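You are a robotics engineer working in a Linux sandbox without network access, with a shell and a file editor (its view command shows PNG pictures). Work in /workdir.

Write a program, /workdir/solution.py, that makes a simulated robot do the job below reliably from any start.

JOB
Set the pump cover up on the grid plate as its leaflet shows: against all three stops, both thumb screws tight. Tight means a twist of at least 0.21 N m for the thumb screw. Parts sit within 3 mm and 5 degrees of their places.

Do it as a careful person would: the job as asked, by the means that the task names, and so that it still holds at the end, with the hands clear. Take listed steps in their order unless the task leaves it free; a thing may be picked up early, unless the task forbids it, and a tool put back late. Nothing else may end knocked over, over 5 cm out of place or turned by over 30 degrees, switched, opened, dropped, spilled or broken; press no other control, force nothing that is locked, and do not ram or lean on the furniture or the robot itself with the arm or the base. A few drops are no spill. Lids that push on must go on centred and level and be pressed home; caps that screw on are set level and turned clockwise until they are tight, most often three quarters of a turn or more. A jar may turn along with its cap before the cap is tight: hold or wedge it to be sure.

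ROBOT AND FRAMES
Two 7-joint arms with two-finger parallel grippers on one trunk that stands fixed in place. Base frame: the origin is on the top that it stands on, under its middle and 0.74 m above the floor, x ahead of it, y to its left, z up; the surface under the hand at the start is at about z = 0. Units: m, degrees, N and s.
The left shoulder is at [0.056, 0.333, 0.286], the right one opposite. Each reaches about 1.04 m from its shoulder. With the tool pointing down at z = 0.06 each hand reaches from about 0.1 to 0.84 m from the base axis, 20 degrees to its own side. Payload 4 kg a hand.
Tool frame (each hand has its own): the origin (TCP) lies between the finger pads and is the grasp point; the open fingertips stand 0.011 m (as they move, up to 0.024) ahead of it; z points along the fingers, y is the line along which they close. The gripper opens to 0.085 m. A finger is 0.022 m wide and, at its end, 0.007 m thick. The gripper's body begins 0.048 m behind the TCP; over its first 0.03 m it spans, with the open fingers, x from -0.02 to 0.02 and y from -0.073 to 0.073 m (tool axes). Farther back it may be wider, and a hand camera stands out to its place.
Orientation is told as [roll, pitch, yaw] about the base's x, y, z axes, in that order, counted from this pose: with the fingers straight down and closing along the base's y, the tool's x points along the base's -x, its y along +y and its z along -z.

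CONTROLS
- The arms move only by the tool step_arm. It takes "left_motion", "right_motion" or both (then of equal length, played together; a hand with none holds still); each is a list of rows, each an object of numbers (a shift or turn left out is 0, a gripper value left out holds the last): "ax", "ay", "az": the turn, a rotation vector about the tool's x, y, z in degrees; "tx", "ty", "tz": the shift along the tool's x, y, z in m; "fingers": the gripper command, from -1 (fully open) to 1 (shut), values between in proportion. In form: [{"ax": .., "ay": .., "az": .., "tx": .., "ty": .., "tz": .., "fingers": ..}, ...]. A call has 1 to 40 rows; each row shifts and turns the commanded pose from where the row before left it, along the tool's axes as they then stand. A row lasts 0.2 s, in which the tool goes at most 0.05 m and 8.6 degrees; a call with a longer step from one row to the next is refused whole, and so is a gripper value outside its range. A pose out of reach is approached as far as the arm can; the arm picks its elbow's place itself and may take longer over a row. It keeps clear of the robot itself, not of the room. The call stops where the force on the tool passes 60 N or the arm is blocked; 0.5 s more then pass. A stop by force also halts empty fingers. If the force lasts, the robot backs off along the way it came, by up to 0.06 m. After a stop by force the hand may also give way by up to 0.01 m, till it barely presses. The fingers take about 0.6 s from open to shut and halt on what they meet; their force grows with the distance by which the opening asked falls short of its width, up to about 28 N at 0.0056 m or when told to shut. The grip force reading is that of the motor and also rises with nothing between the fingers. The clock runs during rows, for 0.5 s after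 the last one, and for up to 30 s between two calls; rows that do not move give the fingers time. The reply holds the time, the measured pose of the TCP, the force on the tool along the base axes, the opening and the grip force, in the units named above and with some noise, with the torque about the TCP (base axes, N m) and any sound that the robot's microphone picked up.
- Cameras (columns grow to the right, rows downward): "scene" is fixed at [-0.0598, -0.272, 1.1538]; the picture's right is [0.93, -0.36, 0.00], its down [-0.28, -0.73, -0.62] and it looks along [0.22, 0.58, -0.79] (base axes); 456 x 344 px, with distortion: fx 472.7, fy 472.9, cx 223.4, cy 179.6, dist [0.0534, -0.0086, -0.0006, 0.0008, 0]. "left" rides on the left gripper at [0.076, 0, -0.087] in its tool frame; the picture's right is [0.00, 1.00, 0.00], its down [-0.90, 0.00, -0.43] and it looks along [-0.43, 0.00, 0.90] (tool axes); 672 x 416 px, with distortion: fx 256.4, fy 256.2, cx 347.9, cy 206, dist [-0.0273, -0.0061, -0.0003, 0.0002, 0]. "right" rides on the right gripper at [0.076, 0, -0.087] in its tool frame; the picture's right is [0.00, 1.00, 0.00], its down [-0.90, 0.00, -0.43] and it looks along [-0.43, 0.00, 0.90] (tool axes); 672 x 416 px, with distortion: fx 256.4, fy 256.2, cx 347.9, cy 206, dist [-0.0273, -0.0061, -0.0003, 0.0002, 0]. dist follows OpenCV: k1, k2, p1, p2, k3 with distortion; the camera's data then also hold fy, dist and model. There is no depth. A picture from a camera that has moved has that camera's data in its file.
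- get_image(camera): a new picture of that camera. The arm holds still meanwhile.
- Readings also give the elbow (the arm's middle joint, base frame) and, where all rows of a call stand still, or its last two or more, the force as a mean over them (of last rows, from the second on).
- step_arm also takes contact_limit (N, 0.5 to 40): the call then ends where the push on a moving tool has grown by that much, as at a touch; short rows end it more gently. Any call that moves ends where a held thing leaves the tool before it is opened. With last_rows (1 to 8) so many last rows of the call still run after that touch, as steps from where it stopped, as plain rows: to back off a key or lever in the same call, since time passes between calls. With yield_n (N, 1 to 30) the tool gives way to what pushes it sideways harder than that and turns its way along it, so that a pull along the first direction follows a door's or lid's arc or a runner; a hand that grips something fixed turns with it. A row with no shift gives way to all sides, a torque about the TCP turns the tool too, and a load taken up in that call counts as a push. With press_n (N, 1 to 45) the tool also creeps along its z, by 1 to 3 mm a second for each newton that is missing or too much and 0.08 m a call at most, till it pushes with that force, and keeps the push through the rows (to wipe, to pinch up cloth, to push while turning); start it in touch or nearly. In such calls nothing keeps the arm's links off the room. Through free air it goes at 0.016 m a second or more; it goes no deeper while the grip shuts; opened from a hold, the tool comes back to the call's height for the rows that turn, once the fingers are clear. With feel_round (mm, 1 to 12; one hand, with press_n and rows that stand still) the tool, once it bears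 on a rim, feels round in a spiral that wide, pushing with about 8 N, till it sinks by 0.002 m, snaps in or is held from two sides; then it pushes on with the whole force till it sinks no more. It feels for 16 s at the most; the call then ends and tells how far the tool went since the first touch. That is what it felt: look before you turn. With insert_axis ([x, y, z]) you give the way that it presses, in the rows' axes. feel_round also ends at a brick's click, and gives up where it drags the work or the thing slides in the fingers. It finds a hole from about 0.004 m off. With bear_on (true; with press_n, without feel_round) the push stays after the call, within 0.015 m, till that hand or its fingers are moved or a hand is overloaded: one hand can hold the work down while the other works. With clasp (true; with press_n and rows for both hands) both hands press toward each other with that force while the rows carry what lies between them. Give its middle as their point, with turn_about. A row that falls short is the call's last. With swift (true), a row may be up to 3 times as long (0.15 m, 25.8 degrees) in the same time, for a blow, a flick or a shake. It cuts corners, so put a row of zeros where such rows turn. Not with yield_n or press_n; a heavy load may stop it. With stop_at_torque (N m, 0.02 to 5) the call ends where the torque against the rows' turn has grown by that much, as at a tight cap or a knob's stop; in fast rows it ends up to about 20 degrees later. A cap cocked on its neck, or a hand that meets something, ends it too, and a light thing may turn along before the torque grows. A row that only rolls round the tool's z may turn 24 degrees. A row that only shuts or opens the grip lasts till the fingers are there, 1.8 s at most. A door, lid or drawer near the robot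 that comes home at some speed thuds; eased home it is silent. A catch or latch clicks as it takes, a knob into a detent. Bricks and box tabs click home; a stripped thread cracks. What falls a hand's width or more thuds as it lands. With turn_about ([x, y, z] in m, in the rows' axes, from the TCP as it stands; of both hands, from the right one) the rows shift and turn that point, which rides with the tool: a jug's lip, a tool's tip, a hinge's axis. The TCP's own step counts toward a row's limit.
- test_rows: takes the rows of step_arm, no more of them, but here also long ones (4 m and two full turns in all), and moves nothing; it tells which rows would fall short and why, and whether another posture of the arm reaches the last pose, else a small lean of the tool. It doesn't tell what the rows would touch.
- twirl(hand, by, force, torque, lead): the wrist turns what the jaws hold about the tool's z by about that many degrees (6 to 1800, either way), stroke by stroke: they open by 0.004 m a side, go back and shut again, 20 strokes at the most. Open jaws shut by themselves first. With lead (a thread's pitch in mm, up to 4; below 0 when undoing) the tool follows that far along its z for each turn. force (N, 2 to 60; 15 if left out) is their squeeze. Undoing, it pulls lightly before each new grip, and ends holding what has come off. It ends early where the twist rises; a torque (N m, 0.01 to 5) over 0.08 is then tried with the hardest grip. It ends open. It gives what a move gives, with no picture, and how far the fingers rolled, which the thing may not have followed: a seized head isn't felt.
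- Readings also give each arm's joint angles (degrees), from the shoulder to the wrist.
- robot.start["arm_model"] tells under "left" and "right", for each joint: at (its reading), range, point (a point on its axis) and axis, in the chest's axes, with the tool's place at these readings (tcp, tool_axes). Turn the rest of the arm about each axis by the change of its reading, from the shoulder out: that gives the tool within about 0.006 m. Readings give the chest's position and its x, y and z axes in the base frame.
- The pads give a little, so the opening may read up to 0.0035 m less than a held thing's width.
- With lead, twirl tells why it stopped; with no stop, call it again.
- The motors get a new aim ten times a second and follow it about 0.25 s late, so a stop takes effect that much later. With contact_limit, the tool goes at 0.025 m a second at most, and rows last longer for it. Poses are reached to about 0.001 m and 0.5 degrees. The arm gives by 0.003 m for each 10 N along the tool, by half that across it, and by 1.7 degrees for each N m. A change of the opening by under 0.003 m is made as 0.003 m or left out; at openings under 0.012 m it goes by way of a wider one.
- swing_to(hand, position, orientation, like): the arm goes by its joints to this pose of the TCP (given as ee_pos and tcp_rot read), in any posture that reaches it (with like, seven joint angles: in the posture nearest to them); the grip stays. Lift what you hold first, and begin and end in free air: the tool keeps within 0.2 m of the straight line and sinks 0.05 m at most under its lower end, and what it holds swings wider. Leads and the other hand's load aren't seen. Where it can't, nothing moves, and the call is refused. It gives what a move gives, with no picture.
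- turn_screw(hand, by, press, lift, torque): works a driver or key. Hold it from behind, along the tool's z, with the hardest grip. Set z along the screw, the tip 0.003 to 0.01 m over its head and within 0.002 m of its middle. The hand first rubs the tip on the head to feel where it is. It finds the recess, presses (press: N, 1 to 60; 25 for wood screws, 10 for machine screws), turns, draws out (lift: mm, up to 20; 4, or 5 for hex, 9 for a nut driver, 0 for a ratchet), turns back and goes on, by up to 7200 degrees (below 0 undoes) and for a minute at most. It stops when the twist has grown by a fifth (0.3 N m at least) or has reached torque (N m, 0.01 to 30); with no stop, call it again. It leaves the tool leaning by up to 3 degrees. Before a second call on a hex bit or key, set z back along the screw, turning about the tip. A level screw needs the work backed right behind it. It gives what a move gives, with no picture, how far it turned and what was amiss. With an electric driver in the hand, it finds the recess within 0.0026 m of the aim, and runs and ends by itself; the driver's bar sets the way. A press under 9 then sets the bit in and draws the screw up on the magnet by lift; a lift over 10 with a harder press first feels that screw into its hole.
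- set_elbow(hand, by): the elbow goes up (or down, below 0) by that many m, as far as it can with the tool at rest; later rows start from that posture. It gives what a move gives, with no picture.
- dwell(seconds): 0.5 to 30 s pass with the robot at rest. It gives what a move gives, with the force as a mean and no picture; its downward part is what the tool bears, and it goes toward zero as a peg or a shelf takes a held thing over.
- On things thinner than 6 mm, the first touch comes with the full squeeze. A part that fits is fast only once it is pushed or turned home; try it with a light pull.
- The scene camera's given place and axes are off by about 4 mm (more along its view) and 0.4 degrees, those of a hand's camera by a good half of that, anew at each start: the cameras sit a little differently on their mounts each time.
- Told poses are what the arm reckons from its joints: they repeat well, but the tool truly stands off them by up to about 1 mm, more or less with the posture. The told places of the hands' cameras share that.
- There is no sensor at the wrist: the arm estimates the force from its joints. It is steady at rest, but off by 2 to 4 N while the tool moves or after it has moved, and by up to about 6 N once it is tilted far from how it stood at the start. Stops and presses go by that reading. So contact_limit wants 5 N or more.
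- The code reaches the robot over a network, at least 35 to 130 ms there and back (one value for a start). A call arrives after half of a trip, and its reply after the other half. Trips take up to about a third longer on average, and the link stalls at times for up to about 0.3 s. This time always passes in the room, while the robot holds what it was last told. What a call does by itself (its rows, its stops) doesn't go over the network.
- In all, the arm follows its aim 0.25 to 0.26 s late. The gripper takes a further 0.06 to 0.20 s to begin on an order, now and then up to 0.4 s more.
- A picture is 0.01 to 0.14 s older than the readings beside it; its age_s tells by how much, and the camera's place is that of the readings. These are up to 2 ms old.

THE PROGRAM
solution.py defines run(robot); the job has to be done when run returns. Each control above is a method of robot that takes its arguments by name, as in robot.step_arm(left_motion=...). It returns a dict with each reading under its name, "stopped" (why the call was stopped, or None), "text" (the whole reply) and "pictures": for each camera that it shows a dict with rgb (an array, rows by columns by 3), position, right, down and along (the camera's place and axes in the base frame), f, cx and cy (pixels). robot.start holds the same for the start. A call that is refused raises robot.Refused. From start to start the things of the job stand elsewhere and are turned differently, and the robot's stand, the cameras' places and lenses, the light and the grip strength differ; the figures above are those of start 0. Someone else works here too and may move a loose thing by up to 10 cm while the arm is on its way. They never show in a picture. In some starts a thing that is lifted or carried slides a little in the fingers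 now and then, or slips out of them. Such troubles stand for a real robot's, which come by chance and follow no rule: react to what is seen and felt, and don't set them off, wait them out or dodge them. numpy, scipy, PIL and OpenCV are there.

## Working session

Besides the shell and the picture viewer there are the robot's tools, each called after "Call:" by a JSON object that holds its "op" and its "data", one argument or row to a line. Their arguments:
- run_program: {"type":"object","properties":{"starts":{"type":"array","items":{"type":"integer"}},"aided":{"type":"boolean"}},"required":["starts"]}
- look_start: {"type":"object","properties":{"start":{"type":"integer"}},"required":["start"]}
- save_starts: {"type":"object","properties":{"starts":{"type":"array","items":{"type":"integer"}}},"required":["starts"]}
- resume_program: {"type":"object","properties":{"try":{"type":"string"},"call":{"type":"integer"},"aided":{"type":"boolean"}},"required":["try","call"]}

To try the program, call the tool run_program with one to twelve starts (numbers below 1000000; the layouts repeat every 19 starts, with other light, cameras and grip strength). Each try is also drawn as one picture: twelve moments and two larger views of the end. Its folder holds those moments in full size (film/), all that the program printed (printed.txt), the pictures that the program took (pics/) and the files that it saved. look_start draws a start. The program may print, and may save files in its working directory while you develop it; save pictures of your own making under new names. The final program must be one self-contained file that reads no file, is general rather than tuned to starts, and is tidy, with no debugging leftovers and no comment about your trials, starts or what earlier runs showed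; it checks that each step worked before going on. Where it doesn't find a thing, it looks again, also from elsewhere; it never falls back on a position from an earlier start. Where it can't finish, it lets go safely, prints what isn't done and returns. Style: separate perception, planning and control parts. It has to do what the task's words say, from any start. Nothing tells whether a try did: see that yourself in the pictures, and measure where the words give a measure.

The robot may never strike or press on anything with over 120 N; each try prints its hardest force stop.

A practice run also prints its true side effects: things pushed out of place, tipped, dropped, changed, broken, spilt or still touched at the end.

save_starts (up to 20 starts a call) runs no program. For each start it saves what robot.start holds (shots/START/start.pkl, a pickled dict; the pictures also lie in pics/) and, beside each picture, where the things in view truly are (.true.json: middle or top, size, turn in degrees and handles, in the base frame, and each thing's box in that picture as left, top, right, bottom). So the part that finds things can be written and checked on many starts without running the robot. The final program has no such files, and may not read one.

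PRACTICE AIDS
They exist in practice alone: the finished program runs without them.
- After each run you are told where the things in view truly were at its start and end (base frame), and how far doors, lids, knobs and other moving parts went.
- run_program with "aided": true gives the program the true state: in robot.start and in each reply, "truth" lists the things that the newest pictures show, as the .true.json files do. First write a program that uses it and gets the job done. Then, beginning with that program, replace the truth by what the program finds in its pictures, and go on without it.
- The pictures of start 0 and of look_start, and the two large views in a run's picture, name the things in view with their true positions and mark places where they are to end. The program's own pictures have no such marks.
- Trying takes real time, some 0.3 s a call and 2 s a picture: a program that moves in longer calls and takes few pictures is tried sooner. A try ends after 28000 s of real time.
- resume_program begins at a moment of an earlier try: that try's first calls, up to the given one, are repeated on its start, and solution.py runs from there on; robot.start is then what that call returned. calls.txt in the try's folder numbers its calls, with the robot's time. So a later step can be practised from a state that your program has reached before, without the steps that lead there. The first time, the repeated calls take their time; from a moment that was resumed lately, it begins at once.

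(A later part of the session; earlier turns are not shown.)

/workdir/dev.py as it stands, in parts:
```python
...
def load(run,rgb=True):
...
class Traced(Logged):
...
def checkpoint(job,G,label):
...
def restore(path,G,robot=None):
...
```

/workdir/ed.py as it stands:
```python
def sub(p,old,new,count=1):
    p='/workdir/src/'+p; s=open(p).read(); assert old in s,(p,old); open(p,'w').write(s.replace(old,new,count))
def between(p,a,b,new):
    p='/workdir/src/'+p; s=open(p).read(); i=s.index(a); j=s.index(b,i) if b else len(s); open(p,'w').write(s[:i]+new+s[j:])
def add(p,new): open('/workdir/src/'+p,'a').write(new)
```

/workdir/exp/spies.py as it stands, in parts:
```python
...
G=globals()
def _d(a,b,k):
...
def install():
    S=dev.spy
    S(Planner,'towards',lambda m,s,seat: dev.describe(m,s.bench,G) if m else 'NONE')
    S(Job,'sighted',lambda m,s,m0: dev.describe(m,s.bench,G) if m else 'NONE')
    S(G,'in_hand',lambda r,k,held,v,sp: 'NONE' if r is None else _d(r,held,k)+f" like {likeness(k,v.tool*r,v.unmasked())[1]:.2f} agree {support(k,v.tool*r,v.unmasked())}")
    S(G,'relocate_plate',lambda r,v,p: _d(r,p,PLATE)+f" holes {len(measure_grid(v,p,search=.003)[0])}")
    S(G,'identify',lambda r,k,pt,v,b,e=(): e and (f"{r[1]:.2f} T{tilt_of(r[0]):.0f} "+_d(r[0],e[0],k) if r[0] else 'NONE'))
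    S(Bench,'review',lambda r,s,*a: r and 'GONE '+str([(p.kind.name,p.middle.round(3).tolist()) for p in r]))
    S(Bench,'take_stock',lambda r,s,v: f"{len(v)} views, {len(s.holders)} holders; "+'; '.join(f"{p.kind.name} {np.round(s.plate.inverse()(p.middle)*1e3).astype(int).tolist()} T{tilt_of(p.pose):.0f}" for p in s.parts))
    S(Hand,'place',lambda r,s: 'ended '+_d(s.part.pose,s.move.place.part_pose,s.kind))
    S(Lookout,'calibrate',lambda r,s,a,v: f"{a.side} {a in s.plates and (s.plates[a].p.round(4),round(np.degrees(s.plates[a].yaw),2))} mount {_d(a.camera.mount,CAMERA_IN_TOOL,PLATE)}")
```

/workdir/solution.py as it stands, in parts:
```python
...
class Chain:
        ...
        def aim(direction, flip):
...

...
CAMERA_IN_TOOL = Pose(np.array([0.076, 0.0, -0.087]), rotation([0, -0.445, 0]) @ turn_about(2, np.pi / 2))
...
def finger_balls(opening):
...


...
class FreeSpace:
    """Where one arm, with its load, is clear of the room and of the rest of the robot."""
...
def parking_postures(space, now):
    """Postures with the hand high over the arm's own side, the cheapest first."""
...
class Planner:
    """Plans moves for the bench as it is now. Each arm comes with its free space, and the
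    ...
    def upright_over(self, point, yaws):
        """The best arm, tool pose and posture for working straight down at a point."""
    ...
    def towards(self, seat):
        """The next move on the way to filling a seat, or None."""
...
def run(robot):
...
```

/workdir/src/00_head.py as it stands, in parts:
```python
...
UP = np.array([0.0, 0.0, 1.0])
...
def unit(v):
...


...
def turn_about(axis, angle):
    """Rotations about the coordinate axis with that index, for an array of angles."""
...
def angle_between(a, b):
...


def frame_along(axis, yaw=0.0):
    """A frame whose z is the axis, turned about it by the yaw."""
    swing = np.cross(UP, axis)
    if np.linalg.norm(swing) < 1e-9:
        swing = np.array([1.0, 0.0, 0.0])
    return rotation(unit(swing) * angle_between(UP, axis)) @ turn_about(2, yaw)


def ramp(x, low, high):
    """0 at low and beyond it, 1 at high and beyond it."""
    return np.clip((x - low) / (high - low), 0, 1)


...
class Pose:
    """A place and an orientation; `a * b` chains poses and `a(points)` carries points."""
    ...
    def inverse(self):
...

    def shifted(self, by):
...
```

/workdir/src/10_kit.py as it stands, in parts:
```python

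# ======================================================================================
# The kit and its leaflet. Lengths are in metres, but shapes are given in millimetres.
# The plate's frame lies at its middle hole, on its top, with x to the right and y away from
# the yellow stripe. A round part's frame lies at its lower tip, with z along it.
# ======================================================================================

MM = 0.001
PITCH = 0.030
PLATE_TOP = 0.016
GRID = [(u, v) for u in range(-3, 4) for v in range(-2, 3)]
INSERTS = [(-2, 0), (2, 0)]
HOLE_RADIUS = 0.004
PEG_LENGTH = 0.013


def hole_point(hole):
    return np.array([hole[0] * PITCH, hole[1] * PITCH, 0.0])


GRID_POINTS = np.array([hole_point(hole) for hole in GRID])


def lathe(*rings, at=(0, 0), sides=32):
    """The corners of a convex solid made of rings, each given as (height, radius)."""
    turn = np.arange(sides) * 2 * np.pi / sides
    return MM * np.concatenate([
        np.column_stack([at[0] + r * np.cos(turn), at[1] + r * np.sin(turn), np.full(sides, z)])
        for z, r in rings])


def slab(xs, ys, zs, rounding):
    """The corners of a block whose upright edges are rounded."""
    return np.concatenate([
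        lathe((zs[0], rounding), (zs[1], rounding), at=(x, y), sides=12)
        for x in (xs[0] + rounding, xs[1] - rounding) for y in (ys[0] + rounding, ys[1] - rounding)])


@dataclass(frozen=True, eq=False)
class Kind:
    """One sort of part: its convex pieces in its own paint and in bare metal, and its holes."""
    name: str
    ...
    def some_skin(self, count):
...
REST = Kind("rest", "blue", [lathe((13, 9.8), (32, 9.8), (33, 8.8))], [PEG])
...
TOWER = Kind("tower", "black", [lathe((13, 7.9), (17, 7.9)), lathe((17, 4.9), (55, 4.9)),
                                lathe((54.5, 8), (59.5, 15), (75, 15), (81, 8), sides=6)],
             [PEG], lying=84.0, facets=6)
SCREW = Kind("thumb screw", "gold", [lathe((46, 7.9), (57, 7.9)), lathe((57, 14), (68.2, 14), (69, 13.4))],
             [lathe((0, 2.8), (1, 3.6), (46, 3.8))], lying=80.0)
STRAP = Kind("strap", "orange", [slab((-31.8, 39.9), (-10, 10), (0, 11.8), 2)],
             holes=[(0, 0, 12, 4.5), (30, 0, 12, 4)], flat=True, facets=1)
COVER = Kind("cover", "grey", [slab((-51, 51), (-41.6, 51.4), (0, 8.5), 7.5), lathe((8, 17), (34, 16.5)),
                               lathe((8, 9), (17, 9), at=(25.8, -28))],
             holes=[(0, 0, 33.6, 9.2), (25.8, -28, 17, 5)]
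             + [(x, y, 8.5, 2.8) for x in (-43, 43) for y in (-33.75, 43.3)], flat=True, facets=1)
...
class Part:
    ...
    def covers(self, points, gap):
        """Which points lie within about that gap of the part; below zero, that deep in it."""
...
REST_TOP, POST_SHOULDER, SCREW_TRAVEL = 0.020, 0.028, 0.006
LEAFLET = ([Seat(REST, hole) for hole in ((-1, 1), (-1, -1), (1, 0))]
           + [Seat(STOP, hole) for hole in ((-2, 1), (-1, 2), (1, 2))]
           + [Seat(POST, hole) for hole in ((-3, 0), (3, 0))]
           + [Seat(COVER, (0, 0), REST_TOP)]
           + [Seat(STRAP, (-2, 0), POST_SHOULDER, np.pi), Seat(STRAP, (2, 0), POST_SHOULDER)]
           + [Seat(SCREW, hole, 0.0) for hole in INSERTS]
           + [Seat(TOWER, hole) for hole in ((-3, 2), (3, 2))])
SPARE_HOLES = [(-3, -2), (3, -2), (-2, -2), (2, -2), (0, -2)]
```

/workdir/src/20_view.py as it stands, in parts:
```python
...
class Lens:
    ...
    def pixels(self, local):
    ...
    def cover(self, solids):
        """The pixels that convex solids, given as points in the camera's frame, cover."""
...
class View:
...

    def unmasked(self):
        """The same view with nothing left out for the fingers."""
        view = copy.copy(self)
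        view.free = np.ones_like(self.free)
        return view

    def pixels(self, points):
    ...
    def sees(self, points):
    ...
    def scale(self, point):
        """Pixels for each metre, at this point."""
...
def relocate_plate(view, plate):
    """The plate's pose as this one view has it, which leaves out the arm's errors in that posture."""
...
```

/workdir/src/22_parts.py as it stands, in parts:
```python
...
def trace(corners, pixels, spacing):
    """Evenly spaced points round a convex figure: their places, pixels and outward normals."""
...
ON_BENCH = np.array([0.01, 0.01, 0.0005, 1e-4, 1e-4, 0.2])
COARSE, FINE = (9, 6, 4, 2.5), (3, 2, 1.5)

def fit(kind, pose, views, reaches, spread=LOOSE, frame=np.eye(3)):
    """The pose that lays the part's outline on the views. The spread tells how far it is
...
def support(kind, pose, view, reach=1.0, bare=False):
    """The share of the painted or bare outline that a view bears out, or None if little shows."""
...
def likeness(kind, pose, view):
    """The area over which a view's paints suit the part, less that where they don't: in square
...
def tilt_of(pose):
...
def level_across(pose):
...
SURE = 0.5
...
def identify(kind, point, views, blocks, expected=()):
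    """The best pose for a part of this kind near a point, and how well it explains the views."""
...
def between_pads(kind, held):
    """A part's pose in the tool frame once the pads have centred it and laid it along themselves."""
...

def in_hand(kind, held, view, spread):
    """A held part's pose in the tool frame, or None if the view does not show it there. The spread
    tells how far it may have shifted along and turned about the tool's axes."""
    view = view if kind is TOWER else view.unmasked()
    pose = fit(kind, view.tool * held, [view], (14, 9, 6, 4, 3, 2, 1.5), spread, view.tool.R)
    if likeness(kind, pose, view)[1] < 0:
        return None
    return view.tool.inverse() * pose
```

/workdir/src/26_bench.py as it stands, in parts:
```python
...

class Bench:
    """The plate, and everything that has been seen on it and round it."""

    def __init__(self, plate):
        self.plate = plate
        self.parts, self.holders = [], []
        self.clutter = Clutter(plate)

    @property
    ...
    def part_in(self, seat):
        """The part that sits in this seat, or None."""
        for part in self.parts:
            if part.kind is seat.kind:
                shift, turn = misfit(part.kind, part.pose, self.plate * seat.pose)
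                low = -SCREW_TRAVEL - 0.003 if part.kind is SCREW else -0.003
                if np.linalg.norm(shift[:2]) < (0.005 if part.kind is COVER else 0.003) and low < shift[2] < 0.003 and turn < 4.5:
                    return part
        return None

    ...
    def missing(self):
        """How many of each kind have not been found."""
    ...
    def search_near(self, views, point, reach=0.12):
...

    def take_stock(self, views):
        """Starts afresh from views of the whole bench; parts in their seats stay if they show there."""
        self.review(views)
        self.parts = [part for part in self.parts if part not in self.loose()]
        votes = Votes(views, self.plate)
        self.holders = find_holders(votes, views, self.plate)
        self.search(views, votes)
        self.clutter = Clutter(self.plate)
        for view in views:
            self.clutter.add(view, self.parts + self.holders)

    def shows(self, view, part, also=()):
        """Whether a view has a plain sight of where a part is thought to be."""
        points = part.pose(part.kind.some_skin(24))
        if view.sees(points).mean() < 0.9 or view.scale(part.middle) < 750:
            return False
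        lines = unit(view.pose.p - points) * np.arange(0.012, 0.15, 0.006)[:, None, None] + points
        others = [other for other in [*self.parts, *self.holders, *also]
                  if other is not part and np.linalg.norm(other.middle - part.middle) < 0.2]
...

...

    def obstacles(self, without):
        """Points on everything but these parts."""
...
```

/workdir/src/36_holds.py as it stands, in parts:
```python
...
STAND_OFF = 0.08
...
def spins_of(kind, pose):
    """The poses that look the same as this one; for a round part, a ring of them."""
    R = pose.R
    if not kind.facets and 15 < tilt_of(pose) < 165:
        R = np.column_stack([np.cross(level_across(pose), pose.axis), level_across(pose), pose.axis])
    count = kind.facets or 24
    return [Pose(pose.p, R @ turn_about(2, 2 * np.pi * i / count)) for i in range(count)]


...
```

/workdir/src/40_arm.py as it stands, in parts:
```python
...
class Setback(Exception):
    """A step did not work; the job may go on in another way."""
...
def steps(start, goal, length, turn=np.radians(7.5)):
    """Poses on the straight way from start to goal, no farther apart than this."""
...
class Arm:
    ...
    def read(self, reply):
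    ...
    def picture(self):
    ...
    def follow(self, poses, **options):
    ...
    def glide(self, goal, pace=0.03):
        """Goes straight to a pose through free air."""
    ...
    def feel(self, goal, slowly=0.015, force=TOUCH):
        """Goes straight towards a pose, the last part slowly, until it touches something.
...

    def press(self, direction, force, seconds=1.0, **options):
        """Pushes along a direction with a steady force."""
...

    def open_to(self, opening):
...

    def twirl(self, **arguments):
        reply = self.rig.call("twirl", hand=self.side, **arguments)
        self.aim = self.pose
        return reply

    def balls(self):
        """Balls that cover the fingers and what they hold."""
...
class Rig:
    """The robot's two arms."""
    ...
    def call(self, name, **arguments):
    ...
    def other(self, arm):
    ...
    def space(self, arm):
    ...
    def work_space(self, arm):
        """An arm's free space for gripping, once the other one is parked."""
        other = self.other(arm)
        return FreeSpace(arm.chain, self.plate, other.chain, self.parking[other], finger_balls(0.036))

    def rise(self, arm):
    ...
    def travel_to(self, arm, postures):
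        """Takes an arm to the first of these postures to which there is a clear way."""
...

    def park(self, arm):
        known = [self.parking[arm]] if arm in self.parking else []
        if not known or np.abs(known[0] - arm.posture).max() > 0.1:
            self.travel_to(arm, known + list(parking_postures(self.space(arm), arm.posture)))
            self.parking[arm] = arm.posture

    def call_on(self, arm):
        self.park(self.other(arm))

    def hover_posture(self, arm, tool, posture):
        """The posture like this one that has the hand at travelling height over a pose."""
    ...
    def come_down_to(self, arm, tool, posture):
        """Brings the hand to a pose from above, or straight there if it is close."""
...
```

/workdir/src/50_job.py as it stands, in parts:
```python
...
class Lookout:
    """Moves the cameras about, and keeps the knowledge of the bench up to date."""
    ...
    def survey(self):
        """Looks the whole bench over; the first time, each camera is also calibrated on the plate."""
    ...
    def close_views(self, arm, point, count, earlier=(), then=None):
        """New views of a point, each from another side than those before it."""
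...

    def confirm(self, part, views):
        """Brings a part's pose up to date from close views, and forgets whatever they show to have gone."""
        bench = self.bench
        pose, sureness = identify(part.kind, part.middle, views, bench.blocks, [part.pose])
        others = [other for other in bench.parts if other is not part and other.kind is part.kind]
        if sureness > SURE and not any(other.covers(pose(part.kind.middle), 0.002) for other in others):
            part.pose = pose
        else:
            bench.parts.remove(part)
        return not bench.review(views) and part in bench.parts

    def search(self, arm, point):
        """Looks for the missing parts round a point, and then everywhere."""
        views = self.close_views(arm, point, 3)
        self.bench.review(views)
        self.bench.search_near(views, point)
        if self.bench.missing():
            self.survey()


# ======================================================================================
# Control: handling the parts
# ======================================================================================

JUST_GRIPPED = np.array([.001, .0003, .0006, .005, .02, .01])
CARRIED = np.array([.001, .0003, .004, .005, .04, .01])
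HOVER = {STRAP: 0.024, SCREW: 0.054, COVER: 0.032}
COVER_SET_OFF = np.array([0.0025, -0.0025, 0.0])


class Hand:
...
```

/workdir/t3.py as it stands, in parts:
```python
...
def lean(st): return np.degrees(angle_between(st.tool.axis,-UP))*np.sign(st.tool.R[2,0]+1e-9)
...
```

View /workdir/v/a.png

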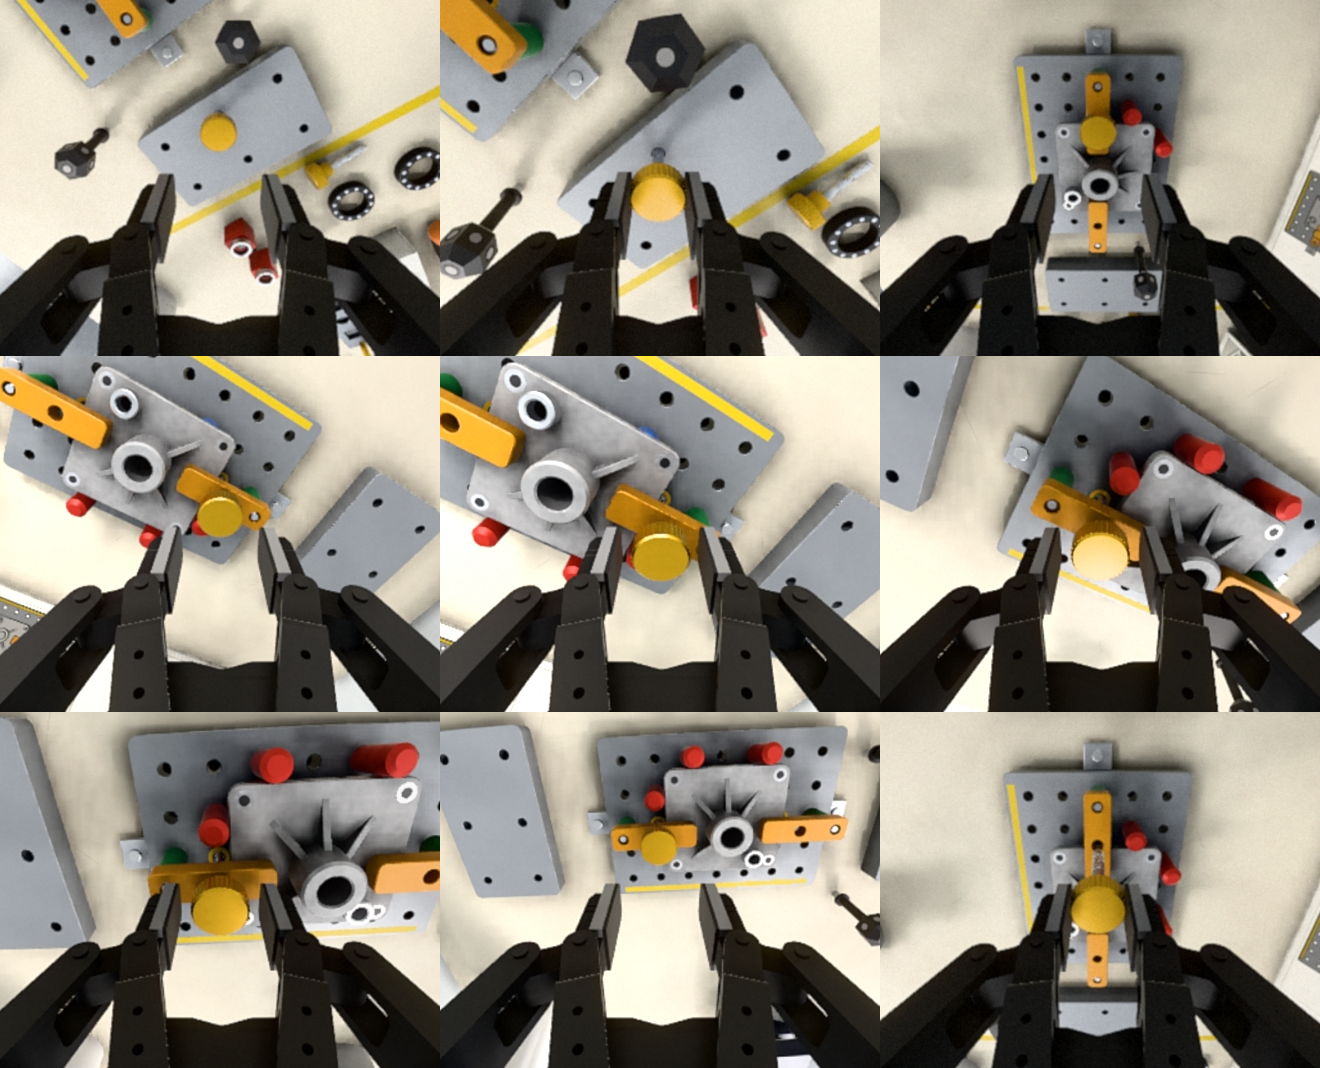

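```bash
cd /workdir && python3 - <<'EOF'
from ed import *
sub('36_holds.py','''    R = pose.R
    if not kind.facets and 15 < tilt_of(pose) < 165:
        R = np.column_stack([np.cross(level_across(pose), pose.axis), level_across(pose), pose.axis])
''','''    R = pose.R
    if not kind.facets:
        across = level_across(pose) if 15 < tilt_of(pose) < 165 else unit(np.cross(pose.axis, [1.0, 0.0, 0.0]))
        R = np.column_stack([np.cross(across, pose.axis), across, pose.axis])
''')
between('00_head.py','def frame_along','def ramp','')
sub('20_view.py','''    def unmasked(self):
        """The same view with nothing left out for the fingers."""
        view = copy.copy(self)
        view.free = np.ones_like(self.free)
        return view
''','''    def with_free(self, free):
        """The same view with another set of usable pixels."""
        view = copy.copy(self)
        view.paints, view.free = self.paints, free
        return view

    def without(self, parts):
        """The same view, leaving out what these parts cover."""
        into = self.pose.inverse()
        hidden = self.lens.cover(into(part.pose(piece)) for part in parts for piece in part.kind.pieces)
        return self.with_free(self.free & (1 - cv2.dilate(hidden, np.ones((7, 7), np.uint8))))
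''')
sub('22_parts.py','view.unmasked()','view.with_free(np.ones_like(view.free))')
between('22_parts.py','def in_hand(',None,'''def in_hand(kind, held, view):
    """A held part's pose in the tool frame, or None if the view does not show it there. It is
    taken to have slid or swung between the pads only where that explains the view far better."""
    def worth(pose):
        return (support(kind, pose, view) or 0.0) + 0.5 * likeness(kind, pose, view)[1]

    view = view if kind is TOWER else view.with_free(np.ones_like(view.free))
    best = fit(kind, view.tool * held, [view], COARSE[2:] + FINE, HELD_FAST, view.tool.R)
    if worth(best) < 1.25:
        swung = [view.tool * Pose(np.zeros(3), turn_about(1, angle)) * held for angle in np.radians([0, -20, 20, -40, 40])]
        slid = max((fit(kind, pose, [view], (16, 11) + COARSE + FINE, HELD_LOOSELY, view.tool.R) for pose in swung), key=worth)
        if worth(slid) > worth(best) + 0.15:
            best = slid
    return view.tool.inverse() * best if worth(best) > 0.3 else None


def just_placed(kind, pose, view):
    """The pose of a part that was set down about here, or None if the view does not show it."""
    spins = np.radians([0, -20, 20] if kind is TOWER else [0])
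    fits = [fit(kind, Pose(pose.p, pose.R @ turn_about(2, spin)), [view], COARSE[1:] + FINE + FINE[1:], SET_DOWN)
            for spin in spins]
    pose = max(fits, key=lambda fitted: support(kind, fitted, view) or 0.0)
    return pose if likeness(kind, pose, view)[1] + (support(kind, pose, view) or 0.5) > 0.6 else None

''')
sub('22_parts.py','COARSE, FINE =','''HELD_FAST = np.array([0.0008, 0.0003, 0.0005, 0.005, 0.01, 0.01])
HELD_LOOSELY = np.array([0.002, 0.0003, 0.005, 0.005, 0.1, 0.01])
SET_DOWN = np.array([0.002, 0.002, 0.001, 0.02, 0.02, 0.05])
COARSE, FINE =''')
sub('10_kit.py','SPARE_HOLES =','''# Where each stop meets the cover: the point on the cover, the way to the stop, and the gap
# that is left there between a cover and a stop that both stand exactly over their holes.
STOP_CONTACTS = [((-.0515, .03, 0), (-1, 0, 0), .0005), ((-.03, .0518, 0), (0, 1, 0), .0002),
                 ((.03, .0518, 0), (0, 1, 0), .0002)]
SPARE_HOLES =''')
sub('26_bench.py','class Bench:','''def bearing_on_stops(cover):
    """How far a cover, given in the plate's frame, presses each stop back. The stops have play in
    their holes: a little is needed to be sure of touching them, and much would make them lean."""
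    return np.array([(cover(point) - point) @ way - gap for point, way, gap in STOP_CONTACTS])


def against_stops(cover):
    bearing = bearing_on_stops(cover)
    return bearing.min() > 0.00015 and bearing.max() < 0.0015


class Bench:''')
sub('26_bench.py','''                if np.linalg.norm(shift[:2]) < (0.005 if part.kind is COVER else 0.003) and low < shift[2] < 0.003 and turn < 4.5:
''','''                if np.linalg.norm(shift[:2]) < 0.003 and low < shift[2] < 0.003 and turn < 4.5:
''')
between('26_bench.py','    def take_stock','        votes = Votes','''    def take_stock(self, views):
        """Starts afresh from views of the whole bench, keeping only the parts that are in their seats."""
        loose = self.loose()
        self.parts = [part for part in self.parts if part not in loose]
''')
between('26_bench.py','    def shows(','    def obstacles','''    def shows(self, view, part):
        """Whether a view has a plain sight of where a part is thought to be."""
        points = part.pose(part.kind.some_skin(24))
        if view.sees(points).mean() < 0.9 or view.scale(part.middle) < 750:
            return False
        lines = unit(view.pose.p - points) * np.arange(0.012, 0.15, 0.006)[:, None, None] + points
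        others = [other for other in self.parts + self.holders
                  if other is not part and np.linalg.norm(other.middle - part.middle) < 0.2]
        hidden = np.any([other.covers(lines, 0.001).any(0) for other in others], 0)
        return np.mean(hidden) < 0.3 and unit(view.pose.p - part.middle)[2] > 0.6

    def review(self, views):
        """Forgets the loose parts that the views show to have gone, and returns them."""
        gone = []
        for part in self.loose():
            shares = [likeness(part.kind, part.pose, view)[1] for view in views if self.shows(view, part)]
            if shares and max(shares) < -0.4:
                gone.append(part)
        self.forget(*gone)
        return gone

    def forget(self, *parts):
        self.parts = [part for part in self.parts if part not in parts]

''')
sub('40_arm.py','''    def twirl(self, **arguments):
        reply = self.rig.call("twirl", hand=self.side, **arguments)
        self.aim = self.pose
        return reply
''','''    def twirl(self, **arguments):
        """Turns what lies between the fingers, and returns why that was stopped, or None."""
        stopped = self.rig.call("twirl", hand=self.side, **arguments)["stopped"]
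        self.aim = self.pose
        return stopped
''')
sub('40_arm.py','''    def press(self''','''    def settle(self, goal):
        """Creeps sideways to a pose, making up for the joints' friction."""
        self.follow(steps(self.aim, Pose(np.append(goal.p[:2], self.aim.p[2]), goal.R), 0.001))
        for _ in range(6):
            error = (goal.p - self.pose.p) * [1, 1, 0]
            if np.abs(error).max() < 0.0003:
                return
            self.follow([self.aim.shifted(0.7 * np.clip(error, -0.001, 0.001))])

    def press(self''')
between('40_arm.py','    def park(self','    def call_on','''    def park(self, arm):
        if arm not in self.parking or np.abs(self.parking[arm] - arm.posture).max() > 0.1:
            self.rise(arm)
            self.travel_to(arm, parking_postures(self.space(arm), arm.posture))
            self.parking[arm] = arm.posture

''')
sub('40_arm.py','''        return FreeSpace(arm.chain, self.plate, other.chain, self.parking[other], finger_balls(0.036))
''','''        parked = self.parking.get(other)
        if parked is None:
            parked = parking_postures(self.space(other), other.posture)[0]
        return FreeSpace(arm.chain, self.plate, other.chain, parked, finger_balls(0.036))
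''')
between('50_job.py','    def confirm(',None,'''    def confirm(self, part, views):
        """Brings a part's pose up to date from close views, and forgets whatever they show to have gone.
        Returns whether all is as it was thought to be."""
        bench = self.bench
        pose, sureness = identify(part.kind, part.middle, views, bench.blocks, [part.pose])
        others = [other for other in bench.parts if other is not part and other.kind is part.kind]
        if sureness > SURE and not any(other.covers(pose(part.kind.middle), 0.002) for other in others):
            part.pose = pose
        else:
            bench.forget(part)
        return not bench.review(views) and part in bench.parts

    def search(self, arm, point):
        """Looks round a point for what has changed; if a part is still missing, looks everywhere."""
        views = self.close_views(arm, point * [1, 1, 0] + 0.02 * UP, 3)
        self.bench.review(views)
        self.bench.search_near(views, point)
        if self.bench.missing():
            self.survey()

    def seated_pose(self, arm, part, view):
        """Where a view shows a part on the plate, measured against the holes round it, or None."""
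        bench = self.bench
        plate = relocate_plate(view, self.plates[arm])
        shift = plate * bench.plate.inverse()
        if part.kind is COVER:
            view = view.without(other for other in bench.parts if other.kind not in (COVER, REST))
        pose = just_placed(part.kind, shift * part.pose, view)
        return pose and shift.inverse() * pose
''')
open('/workdir/src/52_hand.py','w').write('''

# ======================================================================================
# Control: handling the parts
# ======================================================================================

HOVER = {STRAP: 0.024, SCREW: 0.054, COVER: 0.032}
PEG_HOVER = 0.026
COVER_CLEAR, COVER_HOME = np.array([0.002, -0.002, 0.0]), np.array([-0.0012, 0.0009, 0.0])
SCREW_PITCH, SCREW_TORQUE = 1.25, 0.33
SCREW_GRIP_HEIGHT = 0.077


class Transfer:
    """Carries out one move, from the sighting of its part to the look at where it ended."""

    def __init__(self, lookout, move):
        self.lookout, self.rig, self.bench = lookout, lookout.rig, lookout.bench
        self.move, self.arm, self.part, self.kind = move, move.arm, move.part, move.part.kind

    def holding(self):
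        return -0.0065 < self.arm.opening - self.move.width < 0.003

    def let_go(self, opening):
        arm = self.arm
        arm.open_to(opening)
        arm.load = None
        arm.glide(arm.aim.shifted(-STAND_OFF * arm.aim.axis), pace=0.015)

    def look_at_load(self):
        arm, view = self.arm, self.arm.picture()
        held = in_hand(self.kind, arm.load.pose, view) if self.holding() else None
        if held is None:
            raise Setback(f"the {self.kind.name} is not in the fingers as it should be")
        arm.load = Part(self.kind, held)
        return view

    def grip(self, tool, part_pose, opening):
        """Goes in from the stand-off and takes hold."""
        arm = self.arm
        if arm.feel(tool) > 0.003:
            self.let_go(opening)
            raise Setback(f"the hand met something on its way to a {self.kind.name}")
        arm.open_to(0.0)
        arm.load = Part(self.kind, between_pads(self.kind, arm.pose.inverse() * part_pose))
        try:
            self.look_at_load()
        except Setback:
            self.let_go(opening)
            raise

    def pick(self):
        arm, stance = self.arm, self.move.pick
        arm.open_to(stance.opening)
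        self.rig.come_down_to(arm, stance.stand_off, stance.posture)
        self.grip(stance.tool, stance.part_pose, stance.opening)
        out = stance.part_pose.axis if tilt_of(stance.part_pose) < 15 else UP
        arm.glide(arm.aim.shifted(0.03 * out), pace=0.008)

    def tool_for(self, plate, offset):
        """The tool pose that brings the load to its goal, for this pose of the plate."""
        goal = plate * self.bench.plate.inverse() * self.move.place.part_pose
        return goal.shifted(plate.R @ offset) * self.arm.load.pose.inverse()

    def lower(self, tool, slowly, into_hole):
        """Sets the load down, feeling for the hole if it lands on the rim. Returns whether it got there."""
        arm = self.arm
        short = arm.feel(tool.shifted(-0.001 * UP), slowly)
        for _ in range(2 * into_hole):
            if short > 0.0035:
                arm.press(-UP, 10.0, feel_round=4)
                short = arm.pose.p[2] - tool.p[2] + 0.001
            if short > 0.002:
                short = arm.feel(arm.aim.shifted(-short * UP))
        return short < 0.0035

    def place(self):
        arm, stance, seat = self.arm, self.move.place, self.move.goal.seat
        height = HOVER.get(self.kind, PEG_HOVER)
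        offset = COVER_CLEAR * (self.kind is COVER and seat is not None)
        plate = self.lookout.plates[arm]
        for _ in range(3):
            self.rig.come_down_to(arm, self.tool_for(plate, offset).shifted((height + 0.004) * UP), stance.posture)
            plate = relocate_plate(self.look_at_load(), self.lookout.plates[arm])
            tool = self.tool_for(plate, offset)
            if angle_between(tool.axis, stance.tool.axis) > np.radians(25):
                break
            arm.glide(tool.shifted((height - 0.006) * UP))
            if self.lower(tool, height, into_hole=seat is not None and self.kind is not COVER):
                return self.seat_cover(plate) if offset.any() else self.release(plate)
            arm.glide(arm.aim.shifted((tool.p[2] + height - arm.aim.p[2]) * UP), pace=0.008)
        raise Setback(f"a {self.kind.name} did not go into its place")

    def release(self, plate):
        """Lets go, and looks where the part has ended."""
        arm, part = self.arm, self.part
        part.pose = self.bench.plate * plate.inverse() * arm.pose * arm.load.pose
        if self.move.goal.seat:
            part.pose = Pose(part.pose.p, part.pose.R)
        self.let_go(self.move.place.opening)
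        pose = self.lookout.seated_pose(arm, part, arm.picture())
        if pose is None:
            raise Setback(f"a {self.kind.name} did not stay where it was put")
        part.pose = pose

    def seat_cover(self, plate):
        """Slides the cover over its rests until it bears on all three stops."""
        arm = self.arm
        for attempt in range(4):
            if attempt:
                pose = plate * self.bench.plate.inverse() * self.part.pose
                self.grip(pose * hold, pose, self.move.place.opening)
            hold = arm.load.pose.inverse()
            arm.settle(self.tool_for(plate, COVER_HOME))
            self.release(plate)
            if against_stops(self.bench.plate.inverse() * self.part.pose):
                return
        raise Setback("the cover does not stay against its stops")

    def put_back(self):
        """Sets whatever is still in the fingers down where it came from, or else where the hand is."""
        arm, stance = self.arm, self.move.pick
        with suppress(Setback):
            if arm.opening > 0.004:
                self.rig.come_down_to(arm, stance.tool.shifted(0.035 * UP), stance.posture)
        if arm.opening > 0.004:
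            arm.feel(arm.aim.shifted((stance.tool.p[2] - 0.003 - arm.aim.p[2]) * UP))
        self.let_go(stance.opening)


def turn_down(lookout, screw, seat, arm, tool, posture):
    """Turns a thumb screw with the hand straight over it. Returns whether it came tight."""
    rig, bench = lookout.rig, lookout.bench
    rig.call_on(arm)
    arm.open_to(0.04)
    rig.come_down_to(arm, tool.shifted(0.05 * UP), posture)
    tool = relocate_plate(arm.picture(), lookout.plates[arm]) * bench.plate.inverse() * tool
    stopped, before = None, tool.p[2]
    if arm.feel(tool) < 0.003:
        for by in (1800, 720):
            stopped = stopped or arm.twirl(by=by, force=15, torque=SCREW_TORQUE, lead=SCREW_PITCH)
    sunk = min(before - arm.pose.p[2], SCREW_TRAVEL)
    arm.glide(arm.aim.shifted(0.07 * UP), pace=0.015)
    height = max(bench.plate.inverse()(screw.pose.p)[2] - sunk, -SCREW_TRAVEL)
    screw.pose = (bench.plate * seat.pose).shifted(height * UP)
    return "torque asked for" in (stopped or "")
''')
open('/workdir/src/54_job.py','w').write('''

# ======================================================================================
# The job
# ======================================================================================

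class Job:
    """Works through the leaflet, step by step."""
    TRIES = 12

    def __init__(self, robot):
        self.rig = Rig(robot)
        self.lookout = Lookout(self.rig)
        self.bench = self.lookout.bench
        self.setbacks, self.tight = [], set()

    def planner(self, arms=None):
        spaces = {arm: self.rig.work_space(arm) for arm in arms or self.lookout.plates}
        return Planner(self.bench, spaces, self.setbacks)

    def sighted(self, move):
        """The move as it is best made once its part has been seen from near by, or None if things
        are not as they were thought to be."""
        rig, arm, part, stance = self.rig, move.arm, move.part, move.pick
        rig.call_on(arm)
        hover = rig.hover_posture(arm, stance.stand_off, stance.posture)
        views = self.lookout.close_views(arm, part.middle, 1 if tilt_of(part.pose) < 10 else 2,
                                         [(stance.stand_off * CAMERA_IN_TOOL).p], hover)
        if not self.bench.review(views):
            arm.open_to(stance.opening)
            rig.come_down_to(arm, stance.stand_off, stance.posture)
            if self.lookout.confirm(part, views + [arm.picture()]):
                return self.planner([arm]).transfer(part, [move.goal])
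        self.lookout.search(arm, part.middle)
        return None

    def carry_out(self, move):
        """Makes a move; after a setback, frees the hand and finds out how things stand."""
        arm, transfer = move.arm, None
        try:
            move = self.sighted(move) or move and None
            if move:
                transfer = Transfer(self.lookout, move)
                transfer.pick()
                transfer.place()
        except Setback as setback:
            print(f"Setback: {setback}.")
            self.setbacks += [(arm, move.pick.tool), (arm, move.place.tool)]
            if transfer:
                if arm.load:
                    transfer.put_back()
                self.bench.forget(move.part)
                self.lookout.search(arm, arm.pose.p + STAND_OFF * arm.pose.axis)

    def fill(self, seat):
        surveyed = False
        for _ in range(self.TRIES):
            if self.bench.part_in(seat):
                return
            move = self.planner().towards(seat)
            if move:
                self.carry_out(move)
            elif surveyed:
                break
            else:
                self.lookout.survey()
            surveyed = not move
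        if not self.bench.part_in(seat):
            raise Setback(f"no way was found to bring the {seat} into place")

    def tighten(self, seat):
        screw = self.bench.part_in(seat)
        self.tight.discard(seat)
        for _ in range(3):
            height = self.bench.plate.inverse()(screw.pose.p)[2] + SCREW_GRIP_HEIGHT
            stance = self.planner().upright_over(self.bench.plate(seat.pose(height * UP)), np.radians(range(0, 360, 30)))
            if turn_down(self.lookout, screw, seat, *stance):
                self.tight.add(seat)
                return
        raise Setback(f"the {seat} did not come tight")

    def step(self, seat):
        self.fill(seat)
        screws = [seat for seat in LEAFLET if seat.kind is SCREW]
        if seat is screws[-1]:
            for screw in [*screws, screws[0]]:
                self.tighten(screw)

    def finish(self):
        for arm in self.rig.arms:
            self.rig.park(arm)
''')
sub('52_hand.py','''        if self.move.goal.seat:
            part.pose = Pose(part.pose.p, part.pose.R)
''','')
sub('54_job.py',' or move and None','')
EOF
mv src/50_job.py src/50_look.py
python3 - <<'EOF'
p='/workdir/exp/spies.py'; s=open(p).read()
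s=s.replace("lambda r,k,held,v,sp:","lambda r,k,held,v:").replace("v.unmasked()","v.with_free(v.free*0+1)").replace("S(Hand,'place'","S(Transfer,'release'").replace("lambda r,s: 'ended '","lambda r,s,p: 'ended '")
s+="""    S(G,'bearing_on_stops',lambda r,c: str((r*1e3).round(2)))
    S(G,'just_placed',lambda r,k,p,v: 'NONE' if r is None else _d(r,p,k)+f" like {likeness(k,r,v)[1]:.2f} agree {support(k,r,v)}")
    import builtins
    G['print']=lambda *a: (dev.trace('PRINT',*a),builtins.print(*a))
def whole(robot,ck=None,upto=15):
    install(); robot=dev.Traced(robot)
    if ck:
        robot.n=int(ck.split('/')[-1]); job=dev.restore(f'/workdir/runs/{ck.split("/")[0]}/ck/{robot.n}.gz',G,robot)
    else:
        job=Job(robot); job.lookout.survey()
    for seat in LEAFLET[:upto]:
        if job.bench.part_in(seat) and (seat is not LEAFLET[12] or len(job.tight)==2): continue
        dev.checkpoint(job,G,str(seat))
        job.step(seat)
    dev.checkpoint(job,G,'end')
    b=job.bench; arm=min(job.lookout.plates,key=lambda a:a.pose.p[2])
    if b.part_in(LEAFLET[8]):
        for v in job.lookout.close_views(arm,b.plate([0,0,.03]),3):
            p=job.lookout.seated_pose(arm,b.part_in(LEAFLET[8]),v)
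            if p: print('bearing',(bearing_on_stops(b.plate.inverse()*p)*1e3).round(2))
    job.finish()
"""
open(p,'w').write(s)
open('/workdir/exp/all.py','w').write("\ndef run(robot): whole(robot)\n")
EOF
./build.sh exp/spies.py exp/all.py; python3 -c "import solution"; python3 -m pyflakes solution.py 2>&1 | head
```

```text
python3.13: No module named pyflakes
```

Call:
{"op": "run_program", "data": {
  "starts": [3,1]
}}

```text
start 3: the program crashed; ended at 922 s after 505 calls; force stops 0; side effects: none; picture: runs/011_start3/film.png
truly, at the start (base frame, m): blue rest middle [0.358, 0.2, 0.017], turned -170.0 degrees; blue rest middle [0.178, 0.366, 0.017], turned -1.0 degrees; blue rest middle [0.492, 0.26, 0.017], turned 35.0 degrees; red stop middle [0.202, 0.176, 0.026], turned 119.0 degrees; red stop middle [0.32, 0.399, 0.026], turned 91.0 degrees; red stop middle [0.395, 0.212, 0.026], turned 146.0 degrees; cast pump cover middle [0.484, 0.075, 0.017], turned -94.0 degrees; green heel post middle [0.195, -0.218, 0.026], turned -178.0 degrees; target tower middle [0.369, -0.073, 0.041], turned -32.0 degrees; clamp strap middle [0.468, 0.335, 0.006], turned 104.0 degrees; green heel post middle [0.42, -0.04, 0.026], turned -48.0 degrees; target tower middle [0.21, -0.079, 0.041], turned 159.0 degrees; clamp strap middle [0.443, 0.189, 0.006], turned 72.0 degrees; thumb screw middle [0.323, -0.122, 0.039], turned -90.0 degrees; thumb screw middle [0.401, -0.243, 0.01], turned 5.0 degrees; rest and stop holder middle [0.323, 0.29, 0.01], turned -90.0 degrees
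truly, at the end (base frame, m): red stop middle [0.374, 0.1, 0.029], turned 101.0 degrees; red stop middle [0.374, 0.04, 0.029], turned 99.0 degrees; red stop middle [0.344, 0.131, 0.029], turned 124.0 degrees; cast pump cover middle [0.32, 0.065, 0.053], turned -91.0 degrees; green heel post middle [0.313, 0.16, 0.029], turned -148.0 degrees; target tower middle [0.369, -0.073, 0.041], turned -32.0 degrees; clamp strap middle [0.313, 0.006, 0.05], turned -90.0 degrees; green heel post middle [0.313, -0.02, 0.029], turned -92.0 degrees; target tower middle [0.21, -0.079, 0.041], turned 159.0 degrees; clamp strap middle [0.305, 0.135, 0.05], turned 74.0 degrees; thumb screw middle [0.328, 0.144, 0.039], turned 21.0 degrees; thumb screw middle [0.401, -0.243, 0.01], turned 5.0 degrees; set-up leaflet middle [0.651, 0.109, 0.133], turned -90.0 degrees; rest and stop holder middle [0.323, 0.29, 0.01], turned -90.0 degrees
Setback: a heel post did not go into its place.
Setback: the left hand was stopped: stopped in row 3 (left hand): the held thing left the tool; the commanded pose is now the measured one.
Setback: the right arm was stopped: stopped (right hand): the held thing left the tool; the commanded pose is now the measured one.
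Traceback (most recent call last):
  File "solution.py", line 2467, in run
    def run(robot): whole(robot)
                    ~~~~~^^^^^^^
  File "solution.py", line 2458, in whole
    job.step(seat)
    ~~~~~~~~^^^^^^
  File "solution.py", line 2419, in step
    self.fill(seat)
    ~~~~~~~~~^^^^^^
  File "solution.py", line 2405, in fill
    raise Setback(f"no way was found to bring the {seat} into place")
<run_path>.Setback: no way was found to bring the thumb screw at hole (-2, 0) into place

start 1: the program crashed; ended at 309 s after 129 calls; force stops 0; side effects: none; picture: runs/011_start1/film.png
truly, at the start (base frame, m): blue rest middle [0.286, 0.386, 0.017], turned 88.0 degrees; blue rest middle [0.154, 0.086, 0.017], turned -24.0 degrees; blue rest middle [0.277, 0.232, 0.017], turned 100.0 degrees; red stop middle [0.197, 0.121, 0.026], turned -165.0 degrees; red stop middle [0.124, 0.218, 0.026], turned -39.0 degrees; red stop middle [0.404, 0.195, 0.026], turned 102.0 degrees; cast pump cover middle [0.475, 0.07, 0.017], turned -90.0 degrees; green heel post middle [0.231, -0.085, 0.026], turned 37.0 degrees; target tower middle [0.164, -0.196, 0.041], turned -161.0 degrees; clamp strap middle [0.487, 0.206, 0.006], turned -36.0 degrees; green heel post middle [0.431, -0.006, 0.026], turned -115.0 degrees; target tower middle [0.433, -0.095, 0.041], turned -96.0 degrees; clamp strap middle [0.494, -0.161, 0.006], turned 139.0 degrees; thumb screw middle [0.29, -0.071, 0.01], turned 76.0 degrees; thumb screw middle [0.308, -0.22, 0.01], turned 145.0 degrees; set-up leaflet middle [0.642, 0.07, 0.133], turned -90.0 degrees
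truly, at the end (base frame, m): blue rest middle [0.283, 0.1, 0.02], turned 44.0 degrees; blue rest middle [0.343, 0.1, 0.02], turned -53.0 degrees; blue rest middle [0.277, 0.232, 0.017], turned 100.0 degrees; red stop middle [0.197, 0.121, 0.026], turned -165.0 degrees; red stop middle [0.124, 0.218, 0.026], turned -39.0 degrees; red stop middle [0.404, 0.195, 0.026], turned 102.0 degrees; cast pump cover middle [0.475, 0.07, 0.017], turned -90.0 degrees; green heel post middle [0.231, -0.085, 0.026], turned 37.0 degrees; target tower middle [0.164, -0.196, 0.041], turned -161.0 degrees; clamp strap middle [0.487, 0.206, 0.006], turned -36.0 degrees; green heel post middle [0.431, -0.006, 0.026], turned -115.0 degrees; target tower middle [0.433, -0.095, 0.041], turned -96.0 degrees; clamp strap middle [0.494, -0.161, 0.006], turned 139.0 degrees; thumb screw middle [0.29, -0.071, 0.01], turned 76.0 degrees; thumb screw middle [0.308, -0.22, 0.01], turned 145.0 degrees
Setback: there is no clear way for the left arm.
Setback: there is no clear way for the left arm.
Setback: there is no clear way for the left arm.
Setback: there is no clear way for the left arm.
Setback: there is no clear way for the left arm.
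Setback: there is no clear way for the left arm.
Setback: there is no clear way for the left arm.
Setback: there is no clear way for the left arm.
Setback: there is no clear way for the left arm.
Setback: there is no clear way for the left arm.
Setback: there is no clear way for the left arm.
Traceback (most recent call last):
  File "solution.py", line 2467, in run
    def run(robot): whole(robot)
                    ~~~~~^^^^^^^
  File "solution.py", line 2458, in whole
    job.step(seat)
    ~~~~~~~~^^^^^^
  File "solution.py", line 2419, in step
    self.fill(seat)
    ~~~~~~~~~^^^^^^
  File "solution.py", line 2405, in fill
    raise Setback(f"no way was found to bring the {seat} into place")
<run_path>.Setback: no way was found to bring the rest at hole (1, 0) into place
```

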